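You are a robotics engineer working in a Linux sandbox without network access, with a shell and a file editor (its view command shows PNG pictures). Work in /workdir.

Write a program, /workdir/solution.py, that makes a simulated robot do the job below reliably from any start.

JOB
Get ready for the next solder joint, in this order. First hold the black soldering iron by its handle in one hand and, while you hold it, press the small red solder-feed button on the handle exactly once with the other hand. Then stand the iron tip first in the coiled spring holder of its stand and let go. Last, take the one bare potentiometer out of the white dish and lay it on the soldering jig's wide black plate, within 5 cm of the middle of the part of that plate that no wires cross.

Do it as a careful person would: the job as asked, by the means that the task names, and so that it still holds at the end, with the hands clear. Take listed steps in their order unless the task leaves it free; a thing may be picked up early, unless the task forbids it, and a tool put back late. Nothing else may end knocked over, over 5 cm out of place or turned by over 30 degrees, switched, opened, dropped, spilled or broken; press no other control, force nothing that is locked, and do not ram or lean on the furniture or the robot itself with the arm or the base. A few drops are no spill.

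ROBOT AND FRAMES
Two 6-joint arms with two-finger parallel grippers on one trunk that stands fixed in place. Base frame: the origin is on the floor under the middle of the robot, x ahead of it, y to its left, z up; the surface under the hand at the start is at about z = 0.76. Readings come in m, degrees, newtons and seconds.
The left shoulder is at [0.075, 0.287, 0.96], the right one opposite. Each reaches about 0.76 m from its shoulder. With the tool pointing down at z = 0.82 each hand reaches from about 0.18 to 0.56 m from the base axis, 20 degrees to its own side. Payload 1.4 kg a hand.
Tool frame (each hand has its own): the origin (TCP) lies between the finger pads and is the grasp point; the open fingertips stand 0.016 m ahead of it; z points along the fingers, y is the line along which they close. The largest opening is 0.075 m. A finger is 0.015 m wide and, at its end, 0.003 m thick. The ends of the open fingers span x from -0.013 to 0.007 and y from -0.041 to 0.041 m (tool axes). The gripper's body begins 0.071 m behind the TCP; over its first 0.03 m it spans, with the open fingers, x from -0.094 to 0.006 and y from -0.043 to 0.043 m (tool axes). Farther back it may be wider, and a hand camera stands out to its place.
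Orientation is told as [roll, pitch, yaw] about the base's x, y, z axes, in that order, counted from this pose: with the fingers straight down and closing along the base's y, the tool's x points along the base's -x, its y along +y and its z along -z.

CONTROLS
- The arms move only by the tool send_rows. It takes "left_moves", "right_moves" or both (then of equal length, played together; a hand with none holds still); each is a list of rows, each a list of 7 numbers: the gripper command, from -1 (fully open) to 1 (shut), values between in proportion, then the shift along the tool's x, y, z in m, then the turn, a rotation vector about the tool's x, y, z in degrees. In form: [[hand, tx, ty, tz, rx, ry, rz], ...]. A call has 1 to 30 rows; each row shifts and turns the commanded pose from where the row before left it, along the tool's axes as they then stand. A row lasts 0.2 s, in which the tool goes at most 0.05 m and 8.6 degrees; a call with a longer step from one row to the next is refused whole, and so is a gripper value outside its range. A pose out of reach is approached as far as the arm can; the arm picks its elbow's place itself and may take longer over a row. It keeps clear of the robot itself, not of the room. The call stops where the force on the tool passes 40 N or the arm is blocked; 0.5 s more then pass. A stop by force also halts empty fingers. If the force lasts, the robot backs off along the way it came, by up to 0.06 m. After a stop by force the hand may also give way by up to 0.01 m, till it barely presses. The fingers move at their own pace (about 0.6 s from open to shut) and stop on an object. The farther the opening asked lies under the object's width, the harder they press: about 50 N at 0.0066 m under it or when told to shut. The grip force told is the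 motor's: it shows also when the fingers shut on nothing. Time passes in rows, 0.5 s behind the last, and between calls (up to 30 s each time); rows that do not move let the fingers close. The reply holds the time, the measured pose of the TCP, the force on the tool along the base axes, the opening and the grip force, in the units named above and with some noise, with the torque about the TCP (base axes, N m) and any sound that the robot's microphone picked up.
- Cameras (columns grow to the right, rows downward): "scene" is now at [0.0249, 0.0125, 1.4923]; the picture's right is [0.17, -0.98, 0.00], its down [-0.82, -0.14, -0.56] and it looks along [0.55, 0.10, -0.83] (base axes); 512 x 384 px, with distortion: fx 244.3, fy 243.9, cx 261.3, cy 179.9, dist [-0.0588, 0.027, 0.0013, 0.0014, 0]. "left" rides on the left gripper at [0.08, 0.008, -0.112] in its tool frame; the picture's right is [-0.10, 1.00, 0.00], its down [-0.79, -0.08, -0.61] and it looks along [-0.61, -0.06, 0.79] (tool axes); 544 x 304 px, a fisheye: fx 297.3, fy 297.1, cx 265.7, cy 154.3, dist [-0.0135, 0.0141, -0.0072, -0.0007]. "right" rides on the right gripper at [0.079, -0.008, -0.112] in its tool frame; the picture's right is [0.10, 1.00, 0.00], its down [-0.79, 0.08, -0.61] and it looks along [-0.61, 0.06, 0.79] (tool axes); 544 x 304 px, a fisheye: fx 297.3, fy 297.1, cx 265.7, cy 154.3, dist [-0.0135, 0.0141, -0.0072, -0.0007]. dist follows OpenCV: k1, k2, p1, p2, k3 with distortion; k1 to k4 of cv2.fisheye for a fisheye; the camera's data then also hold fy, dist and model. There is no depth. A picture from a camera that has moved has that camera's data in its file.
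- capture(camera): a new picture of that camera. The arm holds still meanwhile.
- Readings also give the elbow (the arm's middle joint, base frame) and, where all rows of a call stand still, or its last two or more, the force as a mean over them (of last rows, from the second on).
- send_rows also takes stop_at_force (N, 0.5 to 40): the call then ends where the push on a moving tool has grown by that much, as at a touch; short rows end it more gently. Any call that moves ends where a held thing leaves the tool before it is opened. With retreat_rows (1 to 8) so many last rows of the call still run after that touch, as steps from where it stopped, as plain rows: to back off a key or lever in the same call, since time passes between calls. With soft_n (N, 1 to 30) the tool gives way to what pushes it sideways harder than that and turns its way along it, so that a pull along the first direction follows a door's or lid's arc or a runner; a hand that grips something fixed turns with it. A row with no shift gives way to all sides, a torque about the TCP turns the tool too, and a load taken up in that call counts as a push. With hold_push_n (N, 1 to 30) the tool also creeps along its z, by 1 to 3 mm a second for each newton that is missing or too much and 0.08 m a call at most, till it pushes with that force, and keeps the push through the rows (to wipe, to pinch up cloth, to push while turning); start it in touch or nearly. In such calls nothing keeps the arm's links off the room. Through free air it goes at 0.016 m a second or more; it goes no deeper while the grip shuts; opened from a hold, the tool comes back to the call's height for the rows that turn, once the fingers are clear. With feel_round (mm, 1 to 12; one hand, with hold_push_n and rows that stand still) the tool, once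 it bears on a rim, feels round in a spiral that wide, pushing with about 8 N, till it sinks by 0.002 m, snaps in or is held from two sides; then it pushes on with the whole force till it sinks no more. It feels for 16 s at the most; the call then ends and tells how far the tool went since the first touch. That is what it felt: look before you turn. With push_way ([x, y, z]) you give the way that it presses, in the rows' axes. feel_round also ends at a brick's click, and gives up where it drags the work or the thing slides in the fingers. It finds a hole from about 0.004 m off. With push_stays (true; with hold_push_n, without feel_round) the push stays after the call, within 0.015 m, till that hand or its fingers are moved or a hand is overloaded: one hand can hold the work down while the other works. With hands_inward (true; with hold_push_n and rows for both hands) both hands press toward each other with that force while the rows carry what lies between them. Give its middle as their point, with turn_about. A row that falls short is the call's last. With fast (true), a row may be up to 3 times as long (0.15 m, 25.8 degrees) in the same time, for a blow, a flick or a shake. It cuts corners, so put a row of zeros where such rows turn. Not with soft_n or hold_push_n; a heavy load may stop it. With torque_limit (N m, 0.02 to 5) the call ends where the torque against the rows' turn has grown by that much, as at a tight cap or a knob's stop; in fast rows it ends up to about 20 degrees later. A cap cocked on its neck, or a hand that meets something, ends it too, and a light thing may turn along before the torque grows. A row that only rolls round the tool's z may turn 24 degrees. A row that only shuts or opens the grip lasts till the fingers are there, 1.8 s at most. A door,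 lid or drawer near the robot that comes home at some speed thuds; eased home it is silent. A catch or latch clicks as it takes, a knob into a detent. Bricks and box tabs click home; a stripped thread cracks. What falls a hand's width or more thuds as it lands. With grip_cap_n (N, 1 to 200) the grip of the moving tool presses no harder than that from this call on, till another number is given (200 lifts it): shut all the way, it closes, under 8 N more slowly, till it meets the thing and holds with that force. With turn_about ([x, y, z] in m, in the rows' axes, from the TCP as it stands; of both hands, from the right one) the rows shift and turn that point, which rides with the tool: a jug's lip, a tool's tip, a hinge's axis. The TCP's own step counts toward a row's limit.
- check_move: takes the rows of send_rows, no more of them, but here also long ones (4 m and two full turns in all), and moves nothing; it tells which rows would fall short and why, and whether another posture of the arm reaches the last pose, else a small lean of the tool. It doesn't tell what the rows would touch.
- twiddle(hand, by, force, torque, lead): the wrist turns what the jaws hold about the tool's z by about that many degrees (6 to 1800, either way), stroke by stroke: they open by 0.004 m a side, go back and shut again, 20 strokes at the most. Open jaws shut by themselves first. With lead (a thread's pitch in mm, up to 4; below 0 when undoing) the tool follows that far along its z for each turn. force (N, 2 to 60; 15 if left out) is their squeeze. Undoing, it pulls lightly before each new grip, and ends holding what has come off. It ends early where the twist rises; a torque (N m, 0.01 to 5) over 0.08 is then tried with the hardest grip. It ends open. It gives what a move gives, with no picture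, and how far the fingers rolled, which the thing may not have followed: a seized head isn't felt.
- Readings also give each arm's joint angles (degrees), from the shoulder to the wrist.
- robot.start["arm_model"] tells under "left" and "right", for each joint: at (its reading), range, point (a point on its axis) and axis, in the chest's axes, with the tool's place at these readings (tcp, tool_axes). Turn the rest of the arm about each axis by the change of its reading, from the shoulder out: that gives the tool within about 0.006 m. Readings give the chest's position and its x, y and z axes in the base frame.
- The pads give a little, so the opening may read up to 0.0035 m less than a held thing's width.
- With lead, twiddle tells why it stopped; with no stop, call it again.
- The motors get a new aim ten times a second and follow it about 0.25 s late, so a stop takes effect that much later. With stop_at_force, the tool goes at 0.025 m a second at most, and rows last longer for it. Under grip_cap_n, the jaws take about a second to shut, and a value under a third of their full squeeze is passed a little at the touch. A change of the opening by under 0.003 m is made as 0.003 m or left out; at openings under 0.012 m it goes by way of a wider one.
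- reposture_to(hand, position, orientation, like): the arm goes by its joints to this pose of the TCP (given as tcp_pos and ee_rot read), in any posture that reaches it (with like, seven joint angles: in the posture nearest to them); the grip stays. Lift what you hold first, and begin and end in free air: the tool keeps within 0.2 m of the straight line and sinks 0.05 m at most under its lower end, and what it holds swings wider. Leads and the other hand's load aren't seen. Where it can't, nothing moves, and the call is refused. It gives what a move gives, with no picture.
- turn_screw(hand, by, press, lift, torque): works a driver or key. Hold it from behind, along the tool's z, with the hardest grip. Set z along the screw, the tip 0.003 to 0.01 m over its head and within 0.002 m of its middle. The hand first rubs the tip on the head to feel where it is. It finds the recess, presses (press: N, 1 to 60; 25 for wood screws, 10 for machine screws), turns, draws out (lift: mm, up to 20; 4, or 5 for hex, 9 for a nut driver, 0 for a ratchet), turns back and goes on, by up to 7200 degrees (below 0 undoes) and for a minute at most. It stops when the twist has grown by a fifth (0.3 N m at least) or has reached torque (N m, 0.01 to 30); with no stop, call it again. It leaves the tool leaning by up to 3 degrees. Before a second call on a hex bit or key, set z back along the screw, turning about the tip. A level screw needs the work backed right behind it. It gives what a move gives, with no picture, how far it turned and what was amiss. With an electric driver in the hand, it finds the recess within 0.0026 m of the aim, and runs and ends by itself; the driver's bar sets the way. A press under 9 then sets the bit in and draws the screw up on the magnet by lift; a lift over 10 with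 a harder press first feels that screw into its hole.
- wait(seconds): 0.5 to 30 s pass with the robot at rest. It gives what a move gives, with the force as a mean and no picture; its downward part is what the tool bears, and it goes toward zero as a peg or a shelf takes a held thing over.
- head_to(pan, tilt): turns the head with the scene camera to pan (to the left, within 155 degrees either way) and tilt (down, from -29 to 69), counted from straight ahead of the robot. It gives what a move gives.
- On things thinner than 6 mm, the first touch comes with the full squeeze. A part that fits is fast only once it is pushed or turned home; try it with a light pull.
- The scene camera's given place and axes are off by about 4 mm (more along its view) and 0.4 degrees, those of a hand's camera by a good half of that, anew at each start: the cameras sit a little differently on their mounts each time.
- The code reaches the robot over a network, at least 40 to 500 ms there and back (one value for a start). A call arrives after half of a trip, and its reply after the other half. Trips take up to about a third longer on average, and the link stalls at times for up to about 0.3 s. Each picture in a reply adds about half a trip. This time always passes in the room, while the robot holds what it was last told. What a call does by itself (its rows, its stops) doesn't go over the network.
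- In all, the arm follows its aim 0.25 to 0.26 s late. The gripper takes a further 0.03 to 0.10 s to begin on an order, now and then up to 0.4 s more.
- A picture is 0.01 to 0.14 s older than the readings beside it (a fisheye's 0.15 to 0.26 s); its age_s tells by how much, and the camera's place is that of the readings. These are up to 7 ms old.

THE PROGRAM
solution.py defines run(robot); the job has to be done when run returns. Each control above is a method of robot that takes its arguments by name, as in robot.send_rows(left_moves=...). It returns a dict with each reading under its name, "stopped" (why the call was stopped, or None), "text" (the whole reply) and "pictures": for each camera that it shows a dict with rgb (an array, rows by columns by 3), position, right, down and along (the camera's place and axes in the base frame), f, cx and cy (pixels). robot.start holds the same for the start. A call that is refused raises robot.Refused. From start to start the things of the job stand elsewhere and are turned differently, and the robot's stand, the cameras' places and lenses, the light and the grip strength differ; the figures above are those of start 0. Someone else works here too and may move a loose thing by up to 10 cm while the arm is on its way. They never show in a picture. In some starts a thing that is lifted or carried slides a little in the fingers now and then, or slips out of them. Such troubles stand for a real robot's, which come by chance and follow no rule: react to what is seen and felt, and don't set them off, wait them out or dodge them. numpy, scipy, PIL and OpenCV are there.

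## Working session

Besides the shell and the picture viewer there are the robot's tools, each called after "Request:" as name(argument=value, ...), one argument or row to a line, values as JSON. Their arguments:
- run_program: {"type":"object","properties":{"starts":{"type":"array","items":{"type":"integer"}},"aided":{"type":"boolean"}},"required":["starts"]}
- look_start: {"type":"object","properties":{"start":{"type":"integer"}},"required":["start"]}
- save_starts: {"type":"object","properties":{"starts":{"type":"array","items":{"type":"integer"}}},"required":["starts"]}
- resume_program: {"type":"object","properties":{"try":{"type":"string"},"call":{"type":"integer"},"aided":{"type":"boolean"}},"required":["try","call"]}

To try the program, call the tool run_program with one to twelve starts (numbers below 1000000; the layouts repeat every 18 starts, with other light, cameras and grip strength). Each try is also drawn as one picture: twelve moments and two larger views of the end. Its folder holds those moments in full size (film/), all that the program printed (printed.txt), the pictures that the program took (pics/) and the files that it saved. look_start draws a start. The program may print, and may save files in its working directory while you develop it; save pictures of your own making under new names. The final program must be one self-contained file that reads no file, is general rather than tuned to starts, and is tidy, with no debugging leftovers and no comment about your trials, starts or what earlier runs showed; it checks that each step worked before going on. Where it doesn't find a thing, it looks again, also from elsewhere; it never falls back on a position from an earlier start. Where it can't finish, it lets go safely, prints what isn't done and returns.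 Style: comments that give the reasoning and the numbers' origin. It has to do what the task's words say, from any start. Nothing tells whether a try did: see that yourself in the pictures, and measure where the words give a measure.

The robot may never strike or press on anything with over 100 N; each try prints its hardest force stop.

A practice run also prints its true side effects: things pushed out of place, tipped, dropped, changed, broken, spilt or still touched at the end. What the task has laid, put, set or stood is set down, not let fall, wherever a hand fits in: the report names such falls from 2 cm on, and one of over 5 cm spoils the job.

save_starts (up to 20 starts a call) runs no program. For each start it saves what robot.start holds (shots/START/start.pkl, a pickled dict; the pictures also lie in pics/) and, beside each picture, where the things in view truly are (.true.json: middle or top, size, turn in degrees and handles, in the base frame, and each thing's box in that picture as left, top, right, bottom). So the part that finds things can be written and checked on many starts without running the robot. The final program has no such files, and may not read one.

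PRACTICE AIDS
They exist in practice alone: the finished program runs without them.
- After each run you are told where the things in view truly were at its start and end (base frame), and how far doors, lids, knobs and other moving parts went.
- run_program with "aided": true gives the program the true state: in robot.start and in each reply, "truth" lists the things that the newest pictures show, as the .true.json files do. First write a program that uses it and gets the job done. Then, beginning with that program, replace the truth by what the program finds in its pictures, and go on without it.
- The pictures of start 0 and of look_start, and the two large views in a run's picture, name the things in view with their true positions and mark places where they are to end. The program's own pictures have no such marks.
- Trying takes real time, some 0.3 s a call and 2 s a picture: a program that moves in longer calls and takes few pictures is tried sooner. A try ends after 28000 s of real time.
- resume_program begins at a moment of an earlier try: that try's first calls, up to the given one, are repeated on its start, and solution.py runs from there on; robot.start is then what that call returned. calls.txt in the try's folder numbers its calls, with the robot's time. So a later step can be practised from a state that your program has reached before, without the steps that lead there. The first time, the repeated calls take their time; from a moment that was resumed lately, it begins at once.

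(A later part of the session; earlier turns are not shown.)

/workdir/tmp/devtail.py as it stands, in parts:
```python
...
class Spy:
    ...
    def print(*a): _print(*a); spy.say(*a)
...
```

```bash
cd /workdir && cat src/a_geom.py src/c_motion.py
```

```text
"""Get ready for the next solder joint.

The right hand picks the iron up, the left presses its feed button once, the right stands the
iron in its coil, and the left moves the potentiometer from the dish to the jig's plate.

The head camera is coarse but true, so it says roughly where things are. The hands truly lie
millimetres and degrees from their readings, so each fine step is measured with a hand camera,
between the very two things that have to meet.
"""
import contextlib
import copy

import cv2
import numpy as np
from scipy.spatial.transform import Rotation

UP = np.array([0.0, 0.0, 1.0])

# Sizes and heights of the things (m), measured on the bench, whose top is at 0.76.
BENCH_Z = 0.76
IRON_Z = 0.771           # the lying iron's axis
BUTTON_OVER_AXIS = 0.013
TIP_AHEAD = 0.114        # from the button's middle to the tip
MOUTH_Z = 0.842          # the coil's top turn
MOUTH_RADIUS = 0.013
COIL_DEPTH = 0.067       # from the mouth down to where the tip rests
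POT_Z = 0.773            # the middle of the potentiometer's can, which is 0.014 wide
DISH_Z = 0.763           # the dish's floor
PLATE_Z = 0.779

# The robot's hands, in tool axes.
FULL_OPENING = 0.075
FINGERTIP = np.array([-0.003, 0.0, 0.016])    # the middle of the shut fingers' end
FLANK = np.array([-0.006, -0.005, -0.005])    # the outside of one shut finger
HAND_CAMERA = np.array([0.08, 0.008, -0.112])


class Trouble(Exception):
    """A step didn't work out; the text says what was seen or felt."""


# ---------------------------------------------------------------------------- geometry

def unit(v):
    v = np.asarray(v, float)
    return v / np.linalg.norm(v, axis=-1, keepdims=True)


def flat(v):
    return np.asarray(v, float) * [1, 1, 0]


def level(degrees):
    """The level unit vector with this heading."""
    return np.array([np.cos(np.radians(degrees)), np.sin(np.radians(degrees)), 0.0])


def heading(v):
    return np.degrees(np.arctan2(v[1], v[0]))


def turned(axis, degrees):
    return cv2.Rodrigues(unit(axis) * np.radians(degrees))[0]


def turn_between(a, b):
    """The rotation vector (degrees, in a's axes) that takes orientation a to b."""
    return Rotation.from_matrix(a.T @ b).as_rotvec(degrees=True)


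def tool_axes(ahead, above, angle):
    """Tool axes with the fingers `angle` off `ahead`, away from `above`, the camera ahead."""
    c, s = np.cos(np.radians(angle)), np.sin(np.radians(angle))
    x, z = s * ahead + c * above, c * ahead - s * above
    return np.column_stack([x, np.cross(z, x), z])


class Picture:
    """A picture with its camera's lens and place."""

    def __init__(self, data):
        self.rgb = np.asarray(data["rgb"], np.float32)
        self.place = np.array(data["position"], float)
        self.axes = np.array([data["right"], data["down"], data["along"]], float).T
        self.focal = np.array([data["f"], data["fy"]])
        self.centre = np.array([data["cx"], data["cy"]])
        self.dist = np.array(data["dist"], float)
        self.fisheye = data["model"] == "fisheye"
        self.free = np.ones(self.rgb.shape[:2], np.float32)

    def hide_hand(self, tcp, axes, gap):
        """Mark the pixels that the camera's own fingers and gripper body fill."""
        for side in (-1, 1):
            # A finger is a wedge, from its end to the gripper's body; 2 mm are added all round.
            corners = [(x, side * (gap / 2 + y), z) for z, xs, ys in (
                (0.019, (-0.012, 0.007), (-0.002, 0.006)),
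                (-0.055, (-0.05, 0.007), (-0.002, 0.034))) for x in xs for y in ys]
            outline = self.pixel(tcp + np.array(corners) @ axes.T)
            cv2.fillConvexPoly(self.free, cv2.convexHull(np.int32(outline)), 0)
        self.free[int(self.pixel(tcp + axes @ [0, 0, -0.055])[1]):, 80:-80] = 0

    def _bend(self, ideal):
        """The lens: ideal image coordinates (angles, for a fisheye) to distorted ones."""
        a, b = ideal[..., 0], ideal[..., 1]
        r2 = a * a + b * b
        if self.fisheye:
            return ideal * np.polyval([*self.dist[::-1], 1], r2)[..., None]
        k1, k2, p1, p2, k3 = self.dist
        gain = np.polyval([k3, k2, k1, 1], r2)
        return np.stack([a * gain + 2 * p1 * a * b + p2 * (r2 + 2 * a * a),
                         b * gain + 2 * p2 * a * b + p1 * (r2 + 2 * b * b)], -1)

    def pixel(self, points):
        seen = (np.asarray(points, float) - self.place) @ self.axes
        across, depth = seen[..., :2], seen[..., 2:]
        if self.fisheye:
            radius = np.linalg.norm(across, axis=-1, keepdims=True) + 1e-12
            ideal = across * np.arctan2(radius, depth) / radius
        else:
            ideal = across / np.maximum(depth, 1e-3)
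        return self._bend(ideal) * self.focal + self.centre

    def ray(self, pixels):
        bent = (np.asarray(pixels, float) - self.centre) / self.focal
        ideal = bent.copy()
        for _ in range(8):
            ideal += bent - self._bend(ideal)
        radius = np.linalg.norm(ideal, axis=-1, keepdims=True) + 1e-12
        depth = radius / np.tan(radius) if self.fisheye else np.ones_like(radius)
        return unit(np.concatenate([ideal, depth], -1)) @ self.axes.T

    def at_height(self, pixels, z):
        """Where the pixels' rays meet the level z."""
        ray = self.ray(pixels)
        return self.place + ray * (z - self.place[2]) / ray[..., 2:]

    def anchor(self, seen_at, true_place):
        """Turn the camera's axes so that what it sees at one place comes to lie at the other."""
        seen, true = unit(seen_at - self.place), unit(true_place - self.place)
        self.axes = cv2.Rodrigues(np.cross(seen, true))[0] @ self.axes

    def sample(self, points):
        """The colours at a grid of points, and how freely each is seen (0 to 1)."""
        at = np.clip(self.pixel(points), -9, 9999).astype(np.float32)
        return [cv2.remap(image, at[..., 0], at[..., 1], cv2.INTER_LINEAR)
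                for image in (self.rgb, self.free)]


# ------------------------------------------------------------------------------ motion

class Arm:
    """One arm: its latest readings and its kinematics. A pose is (TCP, tool axes)."""

    JOINTS = [0, 1, 3, 4, 5, 6]    # the third of the seven readings is a dummy

    def __init__(self, rig, side):
        self.rig, self.side = rig, side
        self.grip = -1.0
        model = rig.reading["arm_model"][side]
        chest = np.array(rig.reading["chest position"])
        self.zero, self.limits, points, directions = (
            np.array(model[key], float)[self.JOINTS] for key in ("at", "range", "point", "axis"))
        self.points, self.directions = points + chest, unit(directions)
        self.rest = (np.array(model["tcp"]) + chest,
                     Rotation.from_matrix(np.array(model["tool_axes"]).T).as_matrix())

    def _read(self, name):
        return np.array(self.rig.reading[f"{self.side}_{name}"], float)

    @property
    def tcp(self):
        return self._read("tcp_pos")

    @property
    def axes(self):
        turn = Rotation.from_euler("xyz", self._read("ee_rot"), degrees=True)
        return turn.as_matrix() @ np.diag([-1.0, 1.0, -1.0])

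    @property
    def gap(self):
        return float(self._read("finger_gap"))

    @property
    def joints(self):
        return self._read("joint angles")[self.JOINTS]

    def set_opening(self, gap):
        """The opening that the following rows ask for; 0 shuts the fingers."""
        self.grip = 1 - 2 * gap / FULL_OPENING

    def _chain(self, joints):
        turn, shift, points, directions = np.eye(3), np.zeros(3), [], []
        for point, direction, angle in zip(self.points, self.directions, joints - self.zero):
            points.append(turn @ point + shift)
            directions.append(turn @ direction)
            own = turned(direction, angle)
            turn, shift = turn @ own, shift + turn @ (point - own @ point)
        return turn @ self.rest[0] + shift, turn @ self.rest[1], np.array(points), np.array(directions)

    def pose_at(self, joints):
        return self._chain(joints)[:2]

    def lifts(self):
        """How far a degree of each joint lifts the TCP."""
        tcp, _, points, directions = self._chain(self.joints)
        return np.radians(np.cross(directions, tcp - points)[:, 2])

    def bent(self, pose, turns):
        """What becomes of a pose near the present one when the joints turn by so many degrees."""
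        (here, now), (there, then) = self.pose_at(self.joints), self.pose_at(self.joints + turns)
        return pose[0] + pose[1] @ now.T @ (there - here), pose[1] @ now.T @ then

    def tipped(self, pose, drop):
        """The pose after the wrist's pitch joint alone has lowered the TCP by `drop`."""
        return self.bent(pose, [0, 0, 0, -drop / self.lifts()[3], 0, 0])

    def solve(self, pose):
        """Elbow-up joint angles for a pose (damped least squares), or None."""
        joints = np.array([10.0, 30.0, 90.0, 30.0, 90.0, 0.0])
        for _ in range(40):
            tcp, axes, points, directions = self._chain(joints)
            # A radian of turn weighs as 0.2 m, the hand's length.
            error = np.r_[pose[0] - tcp, 0.2 * cv2.Rodrigues(pose[1] @ axes.T)[0].ravel()]
            if np.linalg.norm(error) < 3e-4:
                return joints
            slope = np.r_[np.cross(directions, tcp - points).T, 0.2 * directions.T]
            step = np.linalg.solve(slope.T @ slope + 1e-4 * np.eye(6), slope.T @ error)
            step *= min(1.0, 0.4 / abs(step).max())
            joints = np.clip(joints + np.degrees(step), *(self.limits + [2, -2]).T)
        return None

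    def strain(self, *poses):
        """0 for poses that are held at ease, more near a joint's end, infinite out of reach.

        With the elbow bent by under 60 degrees the arm hunts about its aim by up to 0.01 m.
        """
        worst = 0.0
        for pose in poses:
            joints = self.solve(pose)
            if joints is None:
                return np.inf
            spare = abs(joints[:, None] - self.limits).min()
            worst = max(worst, max(65 - joints[2], 0) / 10 + max(12 - spare, 0) / 5)
        return worst


def easiest(options, strain):
    """The option with the least sum of its own cost and its strain; options are (cost, option)."""
    best, least = None, np.inf
    for cost, option in sorted(options, key=lambda pair: pair[0]):
        if cost >= least:
            break
        total = cost + strain(option)
        if total < least:
            best, least = option, total
    if best is None:
        raise Trouble("that place is out of reach")
    return best


class Rig:
    """The robot: moves, pictures and what it hears."""

    # Swung out to the sides and high, the arms leave the head a free view of the bench.
    PARKED = np.array([-45.0, 0.0, 100.0, 75.0, 90.0, 0.0])

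    def __init__(self, robot):
        self.robot, self.reading = robot, robot.start
        self.left, self.right = Arm(self, "left"), Arm(self, "right")
        self.head = np.array(robot.start["pictures"]["scene"]["position"])
        self.clicks = 0

    def _note(self, reply):
        self.reading = reply
        self.clicks += sum(line.count("click") for line in reply["text"].splitlines()
                           if "heard" in line)
        return reply["stopped"]

    def wait(self, seconds=0.5):
        self._note(self.robot.wait(seconds=seconds))

    def head_to(self, pan, tilt):
        if abs(np.array(self.reading["head pan, tilt"]) - [pan, tilt]).max() > 1:
            self._note(self.robot.head_to(pan=pan, tilt=tilt))

    def follow(self, paths, **options):
        """Play a list of poses for each arm, a row a pose. Returns why it stopped, or None.

        Rows are steps from the commanded pose. Counting them from the measured pose makes up
        for the arm's standing off its command.
        """
        moves = {}
        for arm, path in paths.items():
            path = [(arm.tcp, arm.axes), *path]
            moves[f"{arm.side}_moves"] = [
                [float(v) for v in (arm.grip, *a[1].T @ (b[0] - a[0]), *turn_between(a[1], b[1]))]
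                for a, b in zip(path, path[1:])]
        for first in range(0, len(path) - 1, 30):
            part = {name: rows[first:first + 30] for name, rows in moves.items()}
            stopped = self._note(self.robot.send_rows(**part, **options))
            if stopped:
                return stopped
        return None

    def tip(self, arm, drop, rows):
        """Lower the hand by its wrist's pitch joint alone, or raise it if `drop` is below 0."""
        pose = arm.tcp, arm.axes
        return self.follow({arm: [arm.tipped(pose, drop * (k + 1) / rows) for k in range(rows)]})

    def _travel(self, ways, step, **options):
        """Follow each arm's way, a function from 0..1 to poses, in rows of at most `step`."""
        rows = 1
        for way in ways.values():
            marks = [way(s) for s in np.linspace(0, 1, 21)]
            for a, b in zip(marks, marks[1:]):
                # 7 degrees a row stay under the limit of 8.6.
                need = max(np.linalg.norm(b[0] - a[0]) / step,
                           np.linalg.norm(turn_between(a[1], b[1])) / 7)
                rows = max(rows, int(np.ceil(20 * need)))
        return self.follow({arm: [way((k + 1) / rows) for k in range(rows)]
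                            for arm, way in ways.items()}, **options)

    def glide(self, arm, tcp, axes=None, step=0.025, **options):
        """Go straight to a pose. Returns why it stopped, or None."""
        here, now = arm.tcp, arm.axes
        turn = turn_between(now, now if axes is None else axes)
        return self._travel({arm: lambda s: (
            here + s * (tcp - here), now @ Rotation.from_rotvec(s * turn, degrees=True).as_matrix())},
            step, **options)

    def move(self, arm, tcp, axes=None, step=0.025):
        """Glide through what should be free air."""
        stopped = self.glide(arm, tcp, axes, step)
        if stopped:
            raise Trouble(f"the {arm.side} hand was stopped: {stopped}")

    def place(self, arm, tcp, axes=None):
        """Move, and once more if friction has left the hand over 2 mm off.

        The soft wrist overshoots quick steps by 0.005 and more, so these are slow.
        """
        axes = arm.axes if axes is None else axes
        self.move(arm, tcp, axes, 0.008)
        if np.linalg.norm(arm.tcp - tcp) > 0.002:
            self.move(arm, tcp, axes, 0.004)

    def brace(self, arm, pose, way):
        """Come to a pose with both shoulder and elbow lifting the hand (way 1) or lowering it (-1).

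        A joint's friction holds some newtons against the way that it last came, and none the
        other way. The run-up of 1.2 degrees is three times the jerks in which these joints move.
        """
        self.place(arm, *arm.bent(pose, -way * np.sign(arm.lifts()) * [0, 1.2, 1.2, 0, 0, 0]))
        self.move(arm, *pose, 0.004)
        self.place(arm, *pose)

    def swing(self, goals):
        """Take arms far, joint by joint, never dipping below the lower end of the way."""
        def way_of(arm, goal):
            start, end = arm.joints, goal if isinstance(goal, np.ndarray) else arm.solve(goal)
            if end is None:
                raise Trouble(f"the {arm.side} hand can't reach that place")
            lowest = min(arm.tcp[2], arm.pose_at(end)[0][2])

            def way(s):
                tcp, axes = arm.pose_at(start + s * (end - start))
                return np.maximum(tcp, [-9, -9, lowest]), axes
            return way
        stopped = self._travel({arm: way_of(arm, goal) for arm, goal in goals.items()}, 0.035)
        if stopped:
            raise Trouble(f"the arms were stopped: {stopped}")

    def rise(self, arm, z):
        """Straight up to this height. Friction eats up to 0.02 of a move that turns back."""
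        for _ in range(2):
            if arm.tcp[2] < z - 0.005:
                self.move(arm, flat(arm.tcp) + UP * z)

    def park(self, *arms):
        away = [arm for arm in arms if abs(arm.joints - self.PARKED).max() > 10]
        for arm in away:
            self.rise(arm, 0.89)    # the fingertips then clear the coil and the tape roll
        if away:
            self.swing({arm: self.PARKED for arm in away})

    def touch_down(self, arm, expected):
        """Lower the hand till it rests lightly on something, with the TCP near this height.

        Joint friction drowns a light touch in the force reading, but not in the height: two
        steps of 0.0022 lower a free hand by 0.002 and more, a resting one by under 0.001.
        The arm is so soft that these steps press with about 2 N.
        """
        highest = expected + 0.012    # the hand truly hangs up to 0.01 under its reading
        if arm.tcp[2] > highest + 0.008:
            self.move(arm, flat(arm.tcp) + UP * (highest + 0.005), step=0.003)
        heights = [arm.tcp[2]]
        while heights[-1] > expected - 0.009:
            self.move(arm, arm.tcp - 0.0022 * UP)
            heights.append(arm.tcp[2])
            # Until the hand is under way, the steps may only be taking up the joints' friction.
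            steps = 2 if heights[-1] < min(highest, heights[0] - 0.003) else 8
            if len(heights) > steps and heights[-1 - steps] - heights[-1] < 0.0014:
                break
        log("creep", np.round((np.array(heights) - expected) * 1000, 1))
        if heights[-1] > highest:
            raise Trouble(f"the {arm.side} hand met something on its way down")

    def fingers(self, arm, gap, **options):
        """Open or shut on the spot; a single still row lasts till the fingers are there."""
        arm.set_opening(gap)
        self.follow({arm: [(arm.tcp, arm.axes)]}, **options)

    def look(self, arm=None):
        """A picture of the head or of a hand."""
        if arm is None:
            return Picture(self.robot.capture(camera="scene")["pictures"]["scene"])
        # A hand's picture is older than its pose and is far off it while the arm still creeps.
        # So it is only trusted when the one before shows the same.
        before = None
        for _ in range(8):
            picture = Picture(self.robot.capture(camera=arm.side)["pictures"][arm.side])
            picture.hide_hand(arm.tcp, arm.axes, arm.gap)
            if before is not None and np.median(np.hypot(*flow(before, picture).T)) < 2.0:
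                break
            before = picture
            self.wait()
        return picture
```

```bash
cd /workdir && cat src/b_vision.py
```

```text
# ------------------------------------------------------------------------------ vision
# Light and exposure vary, so brightness is only compared by ratios (differences of logs).

def shade(rgb):
    """Log brightness. Green parts black things best from the green mat."""
    return np.log(rgb[..., 1] + 6)


def redness(rgb):
    """About 0 for grey, 0.2 for brass or cardboard, 0.4 and more for the button."""
    red, other = rgb[..., 0], np.maximum(rgb[..., 1], rgb[..., 2])
    return np.maximum(red - other, 0) / (red + other + 12)


def greenness(rgb):
    """About 0 for grey, 0.3 and more for the mat."""
    return (rgb[..., 1] - rgb[..., 0]) / (rgb[..., 1] + rgb[..., 0] + 12)


class TopView:
    """A picture redrawn from above on a level plane, where shapes have their true sizes."""

    def __init__(self, picture, middle, half, z, step):
        self.step = step
        nx, ny = (np.broadcast_to(half, 2) / step).astype(int)
        x, y = np.mgrid[-nx:nx + 1, -ny:ny + 1] * step
        self.points = np.stack([x + middle[0], y + middle[1], np.full(x.shape, z)], -1)
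        self.picture = picture
        self.rgb, free = picture.sample(self.points)
        self.seen = (free > 0.99).astype(np.float32)

    def stencil(self, half, degrees=0.0):
        """Coordinates along and across a heading, from which to cut shapes."""
        n = int(half / self.step) + 1
        x, y = np.mgrid[-n:n + 1, -n:n + 1] * self.step
        c, s, _ = level(degrees)
        return c * x + s * y, c * y - s * x

    def mean(self, image, shape):
        """The image's mean over the shape put at each point; NaN if mostly unseen."""
        kernel = shape.astype(np.float32) / shape.sum()
        total, part = (cv2.filter2D(a.astype(np.float32), -1, kernel,
                                    borderType=cv2.BORDER_CONSTANT)
                       for a in (image * self.seen, self.seen))
        return np.where(part > 0.3, total / np.maximum(part, 0.3), np.nan)

    def ring(self, image, inner, outer, sectors=8):
        """The means over the sectors of a ring round each point."""
        u, v = self.stencil(outer)
        sector = (np.arctan2(v, u) / (2 * np.pi) * sectors + 0.5) % sectors // 1
        band = within(np.hypot(u, v), inner, outer)
        return np.array([self.mean(image, band & (sector == i)) for i in range(sectors)])

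    def disc(self, image, radius):
        return self.mean(image, np.hypot(*self.stencil(radius)) <= radius)

    def middle(self, weight):
        return np.average(self.points.reshape(-1, 3), 0, weight.ravel() + 1e-12)

    def peaks(self, score, least, apart=0.03):
        """The indices of the score's local peaks over `least`, best first."""
        score = np.nan_to_num(score, nan=-9.0).astype(np.float32)
        size = 2 * int(apart / self.step) + 1
        top = (score == cv2.dilate(score, np.ones((size, size)))) & (score > least)
        return sorted(map(tuple, np.argwhere(top)), key=lambda index: -score[index])


def within(values, low, high):
    return (values >= low) & (values <= high)


def bench_view(picture, z, step):
    """All of the bench that an arm can reach."""
    return TopView(picture, (0.47, 0.0), (0.33, 0.56), z, step)


def iron_fit(picture, button, degrees):
    """How well an iron with this button fits each heading; about 1 at best.

    The handle is black from 0.085 behind the button to 0.018 before it and 0.019 wide, and
    the feed hose adds 0.007 on its left. A bright band and a brass nut lie 0.02 to 0.05 ahead.
    """
    ahead = np.array([level(d) for d in degrees])[:, None, None]
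    left = np.cross(UP, ahead)

    def strip(along, across, measure=shade):
        points = (button - UP * BUTTON_OVER_AXIS + ahead * np.array(along)[:, None, None]
                  + left * np.array(across)[:, None])
        rgb, free = picture.sample(points.reshape(len(degrees), -1, 3))
        return np.where(free > 0.99, measure(rgb), np.nan).reshape(points.shape[:-1]).mean(-1)

    def vote(step):
        # The mat is 0.5 brighter than the handle; white paper counts no more than that.
        return np.nan_to_num(np.clip(step / 0.5, -1, 1), nan=0.2).mean(-1)

    handle = np.r_[-0.085:-0.012:0.004, 0.012:0.018:0.003]
    black = strip(handle, [-0.0075, -0.005, -0.002, 0.002, 0.005])
    beside_button = np.fmin(black[:, -3], black[:, -1])[:, None]
    return (-0.5 * vote(np.maximum(strip(handle, [0.0], greenness) - 0.12, 0) * 3)
            + 0.4 * vote(strip(handle, [-0.012, -0.014]) - black)
            + 0.2 * vote(strip(handle, [0.020, 0.023]) - black)
            + 0.3 * vote(0.5 - 1.5 * abs(black - beside_button))
            + 0.2 * vote(strip([0.023, 0.025, 0.040, 0.044, 0.048], [-0.002, 0.002]) - beside_button))


def find_irons(view, degrees=np.arange(0.0, 360.0, 1.5)):
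    """Red spots on black handles in a view at the button's height: (place, heading), best first."""
    red = redness(view.rgb)
    spot = view.disc(red, 0.004) - np.sort(np.nan_to_num(view.ring(red, 0.011, 0.016)), 0)[-3]
    found = []
    for i, j in view.peaks(spot, 0.07, apart=0.012)[:60]:
        n = int(0.011 / view.step)
        near = np.s_[max(i - n, 0):i + n + 1, max(j - n, 0):j + n + 1]
        weight = np.clip(red[near] - red[near].max() / 2, 0, 0.08) * view.seen[near] + 1e-9
        place = np.average(view.points[near].reshape(-1, 3), 0, weight.ravel())
        fit = iron_fit(view.picture, place, degrees)
        best = degrees[np.argmax(fit)]
        # The fit's top is a few degrees wide: take its middle.
        off = (degrees - best + 180) % 360 - 180
        weight = np.clip(fit - fit.max() + 0.06, 0, None) * (abs(off) < 15)
        found.append((fit.max() + min(spot[i, j], 0.3), place, best + np.average(off, 0, weight)))
    return [(place, degrees) for score, place, degrees in sorted(found, key=lambda f: -f[0])
            if score > 0.9]


def find_mouth(view):
    """The coil's mouth in a view at its height: a very black disc with a lighter rim; or None."""
    brightness = shade(view.rgb)
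    rim = np.sort(view.ring(brightness, 0.014, 0.020), 0)[:3].mean(0)
    core = view.disc(brightness, 0.009)
    # It lies 1.8 and more under its rim and 2.7 under the paper; a spool's hole under 1.5.
    black = core < np.percentile(brightness[view.seen > 0], 97) - 1.9
    for index in view.peaks(np.where(black, rim - core, np.nan), 1.2)[:1]:
        near = np.linalg.norm(view.points - view.points[index], axis=-1) < 0.016
        weight = np.clip((rim[index] + core[index]) / 2 - brightness, 0, 0.4) * near
        return view.middle(weight)
    return None


def find_dish(view):
    """The weighing dish: a pale, even floor in a rim of 0.148 by 0.105. (middle, heading) or None."""
    brightness = shade(view.rgb)
    slope = [cv2.Sobel(brightness, -1, *order) / 8 for order in ((0, 1), (1, 0))]
    # White on beige, the rim changes by only 0.04 a step: no edge counts for more.
    rough = np.minimum(np.hypot(*slope) / 0.04, 1)
    pale = brightness - np.percentile(brightness, 95)
    headings, scores = np.arange(0, 180, 7.5), []
    for degrees in headings:
        u, v = view.stencil(0.1, degrees)
        c, s, _ = level(degrees)
        along, across = (np.minimum(abs(a * slope[0] + b * slope[1]) / 0.04, 1)
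                         for a, b in ((c, s), (-s, c)))
        sides = [view.mean(along, (abs(u - end) < 0.006) & (abs(v) < 0.04))
                 for end in (-0.071, 0.071)]
        sides += [view.mean(across, (abs(v - end) < 0.006) & (abs(u) < 0.06))
                  for end in (-0.05, 0.05)]
        floor = (abs(u) < 0.056) & (abs(v) < 0.034)
        score = np.min(sides, 0) - view.mean(rough, floor)
        scores.append(np.where(view.mean(pale, floor) > -0.35, score, -1))
    scores = np.nan_to_num(scores, nan=-1)
    # The rim of a real dish scores 0.4 and more.
    for index in view.peaks(scores.max(0), 0.28)[:1]:
        return view.points[index], headings[scores.argmax(0)[index]]
    return None


def find_pots(picture, middle, half, z=POT_Z):
    """Specks like a bare potentiometer round a place: (place, score), best first.

    Such a speck has edges in all directions within 0.011, even ground round it and no red or
    yellow wire. A hand's camera scores the potentiometer 0.35 and more, the head 0.15 and more.
    """
    view = TopView(picture, middle, half + 0.025, z, 0.001)
    brightness = cv2.GaussianBlur(shade(view.rgb + 20), (0, 0), 0.8)
    gx, gy = np.gradient(brightness)
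    slope = np.hypot(gx, gy) + 1e-9
    edges = np.clip((slope - 0.012) / 0.036, 0, 1) * cv2.erode(view.seen, np.ones((5, 5)))
    one_way = np.hypot(*(view.disc(edges * part / slope ** 2, 0.011)
                         for part in (gx * gx - gy * gy, 2 * gx * gy)))
    round_about = np.sort(np.nan_to_num(view.ring(edges, 0.017, 0.023)), 0)[3:-1].mean(0)
    wires = 12 * view.disc(np.maximum(redness(view.rgb) - 0.1, 0), 0.018)
    score = view.disc(edges, 0.011) - one_way - round_about - wires
    found = []
    for index in view.peaks(score, 0.1, 0.015):
        place = view.middle(edges * (np.linalg.norm(view.points - view.points[index], axis=-1) < 0.014))
        if np.linalg.norm(flat(place - middle)) < half:
            found.append((place, score[index]))
    return found


def find_plate(picture):
    """The middle of the wire-free part of the jig's plate, or None.

    The plate is black, 0.088 by 0.186, with the jig's amber strip beside one long edge.
    """
    view = bench_view(picture, PLATE_Z, 0.004)
    brightness = shade(view.rgb)
    dark = (brightness < np.percentile(brightness, 95) - 0.55) & (greenness(view.rgb) < 0.15)
    amber = np.clip((view.rgb[..., 0] - view.rgb[..., 2]) / (view.rgb.sum(-1) + 18) / 0.2, 0, 1)
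    headings, scores = np.arange(0, 360, 7.5), []
    for degrees in headings:
        u, v = view.stencil(0.15, degrees)
        long, wide = abs(u) < 0.09, abs(v) < 0.044
        scores.append(view.mean(dark, long & wide)
                      - 0.5 * view.mean(dark, long & within(abs(v), 0.048, 0.06))
                      - 0.3 * view.mean(dark, wide & within(abs(u), 0.097, 0.11))
                      + 0.7 * view.mean(amber, long & within(v, 0.072, 0.105)))
    scores = np.nan_to_num(scores, nan=-1)
    # The jig scores about 1.4, other black things without a red or amber neighbour under 1.
    for index in view.peaks(scores.max(0), 1.1):
        middle, ahead = view.points[index], level(headings[scores.argmax(0)[index]])
        along, across = np.arange(-0.093, 0.094, 0.002), np.arange(-0.036, 0.037, 0.003)
        face = middle + along[:, None, None] * ahead + across[:, None] * np.cross(UP, ahead)
        red = redness(picture.sample(face)[0]).mean(1)
        ends = np.r_[along[0], along[red > np.percentile(red, 30) + 0.04], along[-1]]
        longest = np.argmax(np.diff(ends))
        if np.diff(ends)[longest] > 0.085:
            return middle + ahead * ends[longest:longest + 2].mean()
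    return None


def plate_below(picture, place):
    """Whether a hand's camera sees the black plate all round this place."""
    view = TopView(picture, place, 0.022, PLATE_Z, 0.002)
    dark = shade(view.rgb) < np.percentile(shade(picture.rgb), 95) - 0.55
    share = np.average(dark & (greenness(view.rgb) < 0.15), weights=view.seen + 1e-9)
    log("plate share", share, view.seen.mean())
    return share > 0.5


def flow(before, after):
    """By which pixels the room's corners have shifted between two pictures of a hand's camera."""
    # Local contrast alone is compared, since the exposure may have changed.
    a, b = (np.uint8(np.clip(128 + 150 * (cv2.GaussianBlur(x, (0, 0), 1.2)
                                          - cv2.GaussianBlur(x, (0, 0), 8)), 0, 255))
            for x in (shade(before.rgb + 15), shade(after.rgb + 15)))
    room = cv2.erode(np.uint8(before.free), np.ones((21, 21)))
    corners = cv2.goodFeaturesToTrack(a, 60, 0.02, 15, mask=room, blockSize=7)
    if corners is None:
        return np.zeros((1, 2))
    return (cv2.calcOpticalFlowPyrLK(a, b, corners, None)[0] - corners)[:, 0]


def red_spot(picture, expected, slack):
    """The button's pixels, at most `slack` from where it is expected, as a mask; or None."""
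    rgb = cv2.GaussianBlur(picture.rgb, (0, 0), 0.8)
    # The wires are red too, but thin: the opening takes them out.
    red = ((redness(rgb) > 0.24) & (rgb[..., 1] < 1.35 * rgb[..., 2] + 6)).astype(np.uint8)
    red = cv2.morphologyEx(red, cv2.MORPH_OPEN, np.ones((3, 3)))
    _, labels, stats, middles = cv2.connectedComponentsWithStats(red)
    near = np.linalg.norm(middles - picture.pixel(expected), axis=1) < slack
    # The red switches on the bench are farther off, and so look smaller than the button.
    areas = np.r_[0, (stats[:, cv2.CC_STAT_AREA] * near)[1:]]
    return labels == areas.argmax() if areas.max() >= 25 else None


def pixels_of(mask):
    return np.argwhere(mask)[:, ::-1].astype(float)


# The iron's front, as rods: from and to (m ahead of the button), radius, and how far each
# end lies to the left. They are the handle, nut, barrel, tip, hose and the solder's feed tube.
IRON_RODS = [(-0.08, 0.036, 0.0095, 0, 0), (0.036, 0.050, 0.006, 0, 0),
             (0.050, 0.100, 0.0027, 0, 0), (0.100, 0.113, 0.001, 0, 0),
             (-0.08, 0.052, 0.003, 0.013, 0.013), (0.052, 0.104, 0.0015, 0.013, 0.003)]


def what_changed(empty, picture, plane):
    """On a grid of points: 1 where something has come into view, -1 where not, 0 if unknown."""
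    (then, free), (now, _) = empty.sample(plane), picture.sample(plane)
    then, now = (cv2.GaussianBlur(np.log(rgb + 15), (0, 0), 0.8) for rgb in (then, now))
    # Exposure and the hand's soft shadow change whole rows alike.
    gain = np.median(now - then, axis=1, keepdims=True).astype(np.float32)
    then += cv2.blur(gain, (1, 61)).reshape(-1, 1, 3)
    # A hand's camera may have crept by a pixel, the head's has not.
    slack = np.ones((3, 3) if picture.fisheye else (1, 1))
    change = np.maximum(now - cv2.dilate(then, slack), cv2.erode(then, slack) - now).max(-1)
    change = np.clip((change - 0.14) / 0.08, -1, 1)    # grain stays under 0.08
    # Before black things the black handle changes nothing.
    black = then.max(-1) < np.log(np.percentile(empty.rgb, 95) / 5 + 15)
    return np.where(black & (change < 0), 0.2 * change, change) * (free > 0.99)


def sight_iron(empty, picture, mouth, tip_height, reach, left, length):
    """The upright iron as one camera sees it over the coil.

    The iron is what has changed since the picture `empty`. Both are redrawn on the upright
    plane through the mouth that faces the camera, and the iron's outline is laid on the change,
    with its tip within `reach` of `tip_height`. Returns the plane's level axis, the iron's offset
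    along it at the mouth's height, its lean (m for each m of height), the tip's height over the
    mouth, and how well it matched (1 at best, 0 with no iron).
    """
    step, leans = 0.001, np.arange(-0.36, 0.361, 0.015)
    sight = mouth - picture.place
    across, away = unit(np.cross(sight, UP)), unit(flat(sight))
    steep = -sight[2] / np.linalg.norm(flat(sight))
    # Seen from above, the holding fingers hide more of the iron's length.
    up, side = np.mgrid[-0.012:length - 0.025 * steep:step, -0.03:0.0301:step]
    rods = np.full(up.shape, np.inf)
    for start, end, radius, left_start, left_end in IRON_RODS:
        for s in np.linspace(0, 1, 80):
            off = left * (left_start + s * (left_end - left_start))
            height = TIP_AHEAD - (start + s * (end - start)) + off @ away * steep
            rods = np.minimum(rods, np.hypot(side - off @ across, (up - height) / steep) - radius)
    # Blur widens the change by about a pixel. A band round the outline has to be unchanged.
    edge = 1.1 * np.linalg.norm(sight) / picture.focal[0]
    outline = np.float32(np.clip((edge - rods) / 0.001, -1, 1) * (rods < edge + 0.006))
    body = np.maximum(outline, 0)

    height, side = np.mgrid[tip_height - reach - 0.012:tip_height + reach + length:step,
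                            -0.12:0.1201:step]
    change = what_changed(empty, picture, mouth + height[..., None] * UP + side[..., None] * across)
    change = np.float32(change * (height > (MOUTH_RADIUS + 0.003) * steep))    # not the coil
    scores = []
    for lean in leans:
        shear = np.float32([[1, -lean, -lean * height[0, 0] / step - 40], [0, 1, 0]])
        upright = cv2.warpAffine(change, shear, (161, len(change)))
        agreed, known, shown = (
            cv2.matchTemplate(a, b, cv2.TM_CCORR)[:int(2 * reach / step)]
            for a, b in ((upright, outline), (abs(upright), abs(outline)), (upright, body)))
        # Behind a finger nothing disagrees with the outline, so a quarter of it has to show.
        scores.append(np.minimum(agreed / (known + 0.05 * abs(outline).sum()),
                                 4 * shown / body.sum()))
    scores = np.array(scores)
    top = np.clip(scores - scores.max() + 0.03, 0, None)
    lean, rise, offset = (np.average(grid, weights=top) for grid in np.indices(scores.shape))
    sight_iron.debug = (change, outline, height, scores)
    return (across, offset * step - 0.05, np.interp(lean, np.arange(len(leans)), leans),
            tip_height - reach + rise * step, scores.max())
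```

```bash
cd /workdir && cut -c1-260 runs/040_start84/dev.txt | head -120; cat runs/040_start84/printed.txt | head -30
```

```text
[c4 p1 t5.0] head iron [ 0.2661 -0.1986  0.784 ] 86.28
[c8 p3 t10.9] look iron [ 0.2669 -0.1991  0.784 ] 87.94
[c12 p5 t14.9] hover iron [ 0.2681 -0.1973  0.784 ] 88.71
[c25 p5 t29.0] creep [16.6 14.5 12.7  9.8  8.1  5.5  2.9  1.1 -1.3 -3.9 -4.3 -4.4]
[c28 p7 t30.6] before grip 0.04602 0.003356
[c29 p7 t36.8] gap 0.0338
[c29 p7 t36.8] While pressing the iron's button and standing it in its coil: the iron is not in the hand.
[c34 p8 t43.4] head iron [ 0.2661 -0.198   0.784 ] 87.36
[c38 p10 t48.9] look iron [ 0.2666 -0.1992  0.784 ] 87.98
[c42 p12 t53.0] hover iron [ 0.2682 -0.1975  0.784 ] 87.92
[c57 p12 t69.1] creep [20.  18.  15.1 13.  10.7  8.9  6.5  4.5  2.3 -0.5 -3.8 -4.  -4.1]
[c60 p14 t70.7] before grip 0.04651 0.005293
[c61 p14 t73.9] gap 0.0251
[c71 p16 t84.9] in hand [0.0459 0.0027 0.001 ] button [ 0.3607 -0.1973  0.9177]
[c76 p18 t95.0] left sees [ 0.3556 -0.2092  0.9391] [ 0.4452 -0.8233 -0.3521]
[c83 p22 t100.9] hover [ 0.6143 -0.5599 30.8211] share 0.5346
[c87 p22 t106.5] braced [ 0.0836 -1.1956  0.8868] [ 72.7  40.3  95.5 -29.7 128.6 -75.6] [ -2.6   3.7 119.   55.8  80.   97.6]
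[c95 p22 t118.9]   *  ['heard: click, click, click']
[c100 p22 t125.9] drop 0.02952
[c101 p22 t127.6] clicks 3
[c106 p23 t138.8] post [ 0.4843 -0.0379  0.9273] [ 33.4468  39.8101  68.3834  37.9421  65.3586 -31.8615]
[c114 p28 t149.3] upright [ 12.0909   4.0472 121.7076 -24.3388  61.2953  -5.5385] [ 12.0913  18.6856 133.3295 -50.5983  61.2964  -5.5392]
[c122 p31 t161.5] measure [4.6 8.9 0. ] [-8.3 -3.5  0. ] 0.05259 match [0.81 0.78] [0.0495 0.0592]
[c128 p34 t167.1] measure [5.  0.1 0. ] [-4.4 -0.4  0. ] 0.02795 match [0.85 0.8 ] [0.0279 0.0372]
[c133 p37 t171.0] measure [ 1.5 -0.6  0. ] [-2.1 -0.3  0. ] 0.02492 match [0.82 0.86] [0.0252 0.0364]
[c138 p40 t177.5] measure [ 9.8 -2.8  0. ] [-4.   4.8  0. ] -0.003858 match [0.82 0.85] [-0.0038 -0.0005]
[c147 p40 t192.8]   * stopped in row 1 (right hand): the arm was blocked; the commanded pose is now the measured one []
[c147 p40 t192.8] While pressing the iron's button and standing it in its coil: the right hand was stopped: stopped in row 1 (right hand): the arm was blocked; the commanded pose is now the measured one.
[c154 p41 t208.6] post [ 0.4992 -0.0334  0.9273] [ 30.9938  47.3177  54.6258  49.8258  58.9211 -43.9045]
[c162 p46 t219.1] upright [ 11.9364   5.325  123.2607 -27.1497  61.1276  -5.5778] [ 11.937   21.1075 133.7623 -53.4338  61.1295  -5.5782]
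[c170 p49 t231.6] measure [-44.9 -40.5   0. ] [7.3 3.7 0. ] 0.03323 match [0.77 0.48] [0.049  0.0197]
[c170 p49 t231.6] While pressing the iron's button and standing it in its coil: the iron isn't seen over the coil.
[c177 p50 t248.3] post [ 0.4787 -0.0168  0.9391] [ 31.659   35.5643  72.5665  38.6922  64.3893 -33.4777]
[c185 p55 t258.6] upright [ 11.964    5.374  123.1377 -27.0766  61.1359  -5.5758] [ 11.9645  21.1109 133.6575 -53.3333  61.1378  -5.5763]
[c193 p58 t270.9] measure [-39.2 -41.9   0. ] [3.7 6.4 0. ] 0.03562 match [0.52 0.57] [0.046  0.0165]
[c199 p61 t277.2] measure [-14.1 -11.    0. ] [ 7.7 11.   0. ] 0.04201 match [0.77 0.78] [0.0378 0.0371]
[c205 p64 t282.9] measure [-1.3  4.5  0. ] [3.4 3.4 0. ] 0.01697 match [0.77 0.8 ] [0.0128 0.0112]
[c210 p67 t289.0] measure [-1.1 14.7  0. ] [  8.8 -10.    0. ] -0.01851 match [0.79 0.77] [-0.0219 -0.0332]
[c220 p67 t301.3] creep [18.  15.9 15.2 14.9 14.8 13.  11.  11.  10.7]
[c220 p67 t301.3] short 0.0188 [-4.1, 1.4, 3.8]
[c225 p68 t310.5] stands 0.008428 -9.816 -0.06051 0.72144765
[c227 p69 t316.6] head pot [0.4668 0.2848 0.773 ]
[c231 p71 t325.0] plate share 0.03403 1.0
[c231 p71 t325.0] specks [([0.4757, 0.2759, 0.773], 0.65)]
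[c235 p73 t329.1] specks [([0.4746, 0.2774, 0.773], 0.59)]
[c235 p73 t329.1] stage 0.045 44.7 [-2.2339  0.9231 -0.    ]
[c239 p75 t333.2] specks [([0.4749, 0.2784, 0.773], 0.59)]
[c239 p75 t333.2] stage 0.028 32.9 [-4.0412  1.265  -0.    ]
[c243 p77 t337.4] specks [([0.4718, 0.2798, 0.773], 0.62)]
[c243 p77 t337.4] stage 0.014 12.8 [-2.2467  1.0884 -0.    ]
[c250 p77 t345.2] creep [11.6 10.7  8.3  6.8  4.2  3.9  3.6]
[c251 p77 t347.4] gap 0.0144
[c252 p77 t348.9] gap 0.0141
[c256 p78 t357.2] over plate [0.335 0.096 0.779] [0.3399 0.0945 0.821 ] 0.0141
[c259 p80 t358.8] plate share 0.9828 0.6597353
[c260 p80 t361.0] lowered 14.2
[c261 p80 t362.4] lowered 5.7
[c266 p81 t370.9] laid [0.333 0.096 0.779] [array([0.3268, 0.1   , 0.787 ])]
[c266 p81 t370.9] Not done: one press of the feed button. Of 3 clicks heard, 3 came under the left hand.
[c266 p81 t370.9] END
While pressing the iron's button and standing it in its coil: the iron is not in the hand.
While pressing the iron's button and standing it in its coil: the right hand was stopped: stopped in row 1 (right hand): the arm was blocked; the commanded pose is now the measured one.
While pressing the iron's button and standing it in its coil: the iron isn't seen over the coil.
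Not done: one press of the feed button. Of 3 clicks heard, 3 came under the left hand.
```

```bash
cd /workdir && for d in runs/036_* runs/038_* runs/040_*; do echo "== $d: $(grep -E ' measure ' $d/dev.txt | awk '{ $1="";$2="";$3="";$4=""; print }' | sed 's/match.*//' | tr '\n' ';' | tr -s ' ' | rev | cut -c1-170 | rev)"; done
```

```text
== runs/036_start54: 
== runs/036_start55: 
== runs/036_start56: 
== runs/036_start57: 
== runs/036_start58: 
== runs/036_start59: 
== runs/036_start60: 
== runs/036_start61: 
== runs/036_start62: 
== runs/036_start63: 
== runs/036_start64: 
== runs/036_start65: 
== runs/038_start66: 
== runs/038_start67: 
== runs/038_start68: 
== runs/038_start69: 
== runs/038_start70: 
== runs/038_start71: 
== runs/038_start72: 
== runs/038_start73: 
== runs/038_start74: 
== runs/038_start75: 
== runs/038_start76: 
== runs/038_start77: 
== runs/040_start78: 
== runs/040_start79: 
== runs/040_start80: 
== runs/040_start81: 
== runs/040_start82: 
== runs/040_start83: 
== runs/040_start84: 
== runs/040_start85: 
== runs/040_start86: 
== runs/040_start87: 
== runs/040_start88: 
== runs/040_start89: bash: rev: command not found
bash: rev: command not found
bash: rev: command not found
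bash: rev: command not found
bash: rev: command not found
bash: rev: command not found
bash: rev: command not found
bash: rev: command not found
bash: rev: command not found
bash: rev: command not found
bash: rev: command not found
bash: rev: command not found
bash: rev: command not found
bash: rev: command not found
bash: rev: command not found
bash: rev: command not found
bash: rev: command not found
bash: rev: command not found
bash: rev: command not found
bash: rev: command not found
bash: rev: command not found
bash: rev: command not found
bash: rev: command not found
bash: rev: command not found
bash: rev: command not found
bash: rev: command not found
bash: rev: command not found
bash: rev: command not found
bash: rev: command not found
bash: rev: command not found
bash: rev: command not found
bash: rev: command not found
bash: rev: command not found
bash: rev: command not found
bash: rev: command not found
bash: rev: command not found
bash: rev: command not found
bash: rev: command not found
bash: rev: command not found
bash: rev: command not found
bash: rev: command not found
bash: rev: command not found
bash: rev: command not found
bash: rev: command not found
bash: rev: command not found
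bash: rev: command not found
bash: rev: command not found
bash: rev: command not found
bash: rev: command not found
bash: rev: command not found
bash: rev: command not found
bash: rev: command not found
bash: rev: command not found
bash: rev: command not found
bash: rev: command not found
bash: rev: command not found
bash: rev: command not found
bash: rev: command not found
bash: rev: command not found
bash: rev: command not found
bash: rev: command not found
bash: rev: command not found
bash: rev: command not found
bash: rev: command not found
bash: rev: command not found
bash: rev: command not found
bash: rev: command not found
bash: rev: command not found
bash: rev: command not found
bash: rev: command not found
bash: rev: command not found
bash: rev: command not found
```

```bash
cd /workdir && python3 - <<'E'
import glob,re
for d in sorted(glob.glob('runs/03[68]_*')+glob.glob('runs/040_*')):
    L=open(d+'/dev.txt').read().split('\n')
    ms=[]
    for l in L:
        m=re.search(r'\] measure \[(.*?)\] \[(.*?)\] (\S+) match \[(.*?)\] \[(.*?)\]',l)
        if m:
            o=[float(x) for x in m[1].split()][:2]; le=[float(x) for x in m[2].split()][:2]
            ms.append(f"({o[0]:.0f},{o[1]:.0f}|{le[0]:.0f},{le[1]:.0f}|{float(m[3])*1000:.0f})")
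        m=re.search(r'\] short (\S+)',l)
        if m: ms.append(f"S{float(m[1])*1000:.0f}")
        m=re.search(r'\] clicks (\S+)',l)
        if m: ms.append(f"C{m[1]}")
        m=re.search(r'\] drop (\S+)',l)
        if m: ms.append(f"d{float(m[1])*1000:.0f}")
    print(d[5:],' '.join(ms))
E
```

```text
036_start54 C1 (-1,6|5,-4|26) (-1,1|2,-2|25) (-0,5|-0,-2|-12) S1
036_start55 C1 (17,-22|-2,4|63) (-2,2|-1,1|23) (-1,9|0,-5|-27) S1
036_start56 C1 (15,-8|0,3|35) (-5,6|2,-2|31) (2,-6|-2,4|26) (-4,6|2,-3|22) (1,-2|-2,3|27) (-5,6|0,0|27) (8,-2|3,-2|33) (1,-3|-0,2|27) (1,0|-2,3|29) (0,5|-1,-2|-22) S1
036_start57 C0 C1 (8,5|3,-2|16) (-0,-1|-0,1|28) (3,4|-0,-2|-19) S1
036_start58 C1 (-1,8|1,-5|49) (-1,-2|0,0|25) (-2,2|1,-1|22) (0,2|-1,2|-30) S2
036_start59 C1 (5,2|-2,-2|57) (-2,2|-1,-1|23) (5,3|-4,-1|-22) S4
036_start60 C2 (0,0|-0,1|53) (-0,10|2,-8|-23) S18
036_start61 C1 (-1,-3|1,-1|38) (-3,-1|1,0|22) (6,2|-5,4|-21) S1
036_start62 C1 (12,-1|-2,2|51) (-4,3|0,-1|22) (0,2|1,-1|-26) S10
036_start63 C1 (-17,33|7,-8|47) (-6,9|4,-5|11) (-1,-3|-0,1|18) (-5,4|2,-2|27) (5,8|-0,-3|-11) S2
036_start64 C1 (-4,7|2,-4|38) (-5,1|1,-1|22) (1,6|4,-5|-31) S11
036_start65 C1 (3,-1|-2,0|56) (2,-2|-2,1|22) (-4,1|0,-0|24) (4,3|-1,0|-13) S3
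038_start66 C1 (9,4|-9,-3|57) (8,-3|-6,0|27) (1,2|-2,-1|26) (4,7|-2,-1|-24) S14
038_start67 C1 (-2,18|5,-6|28) (5,-2|2,-1|30) (8,-2|4,-1|30) (8,3|4,-4|27) (33,16|6,4|60) (32,6|6,-5|27) (-44,15|3,-6|15) (2,0|1,2|32) (-1,5|-1,2|-14) S3
038_start68 C1 (-0,-3|0,2|42) (-4,1|1,1|25) (3,7|1,-3|-28) S1
038_start69 C1 (-3,10|8,-3|39) (-4,2|4,-3|23) (-3,6|2,-2|-12) S-2
038_start70 C1 (-8,10|2,-0|42) (-2,3|3,-2|22) (-0,6|4,-4|-26) S14
038_start71 C1 (7,19|-0,-4|53) (-3,6|1,-3|14) (2,5|0,-5|-20) S-1
038_start72 C1 (0,3|5,-4|25) (-0,0|2,-2|26) (3,4|-1,-1|-13) S-1
038_start73 C1 (16,-10|-2,2|66) (-2,1|-3,4|26) (1,7|-3,2|-27) S0
038_start74 C1 (6,-16|1,4|43) (-4,2|1,0|17) (-0,6|3,-2|-23) S1
038_start75 C1 (14,5|3,-1|12) (-1,-2|1,2|24) (-0,1|-0,2|31) (-2,5|3,-2|-21) S12
038_start76 C1 (3,4|0,-3|52) (0,-2|-1,-1|25) (-1,1|-1,0|25) (0,3|-2,-1|-25) S0
038_start77 C1 (5,9|-2,-0|57) (-0,5|-2,-2|20) (-1,9|0,-8|-23) S12
040_start78 d32 C1 (7,-0|0,-0|53) (1,-4|-1,3|22) (-2,2|0,2|20) (-0,4|-0,-0|-17) S3
040_start79 d33 C1 (4,-4|-1,3|43) (0,-1|-0,1|25) (-0,7|2,-4|-28) S14
040_start80 d31 C1 (5,-3|-2,2|46) (-3,1|-1,-0|21) (2,6|-1,-0|-25) S-0
040_start81 d29 C1 (-14,24|8,-10|43) (-2,1|2,-1|14) (-1,3|3,-3|-27) S1
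040_start82 d34 C1 (-5,5|2,-2|36) (-1,4|1,-2|24) (-1,5|5,-8|-31) S13
040_start83 d37 C1 (5,1|-2,-1|54) (1,-1|-3,-0|23) (-2,2|-2,0|17) (0,7|-2,-3|-19) S-2
040_start84 d30 C3 (5,9|-8,-4|53) (5,0|-4,-0|28) (2,-1|-2,-0|25) (10,-3|-4,5|-4) (-45,-40|7,4|33) (-39,-42|4,6|36) (-14,-11|8,11|42) (-1,4|3,3|17) (-1,15|9,-10|-19) S19
040_start85 d27 C1 (-0,12|4,-4|29) (-0,1|2,-2|25) (2,4|1,-3|-17) S3
040_start86 d35 C1 (-6,-2|3,-3|40) (1,-3|0,1|26) (-4,3|1,1|23) (1,6|-1,1|-19) S1
040_start87 d33 C1 (-3,8|9,-5|47) (-2,-0|2,-1|24) (-4,4|2,-2|-14) S3
040_start88 d34 C1 (8,1|2,-0|27) (-3,2|2,-2|39) (6,5|-2,-1|-13) S14
040_start89 d37 C1 (-2,15|2,-5|50) (-2,2|1,-1|22) (-0,8|4,-8|-27) S0
```

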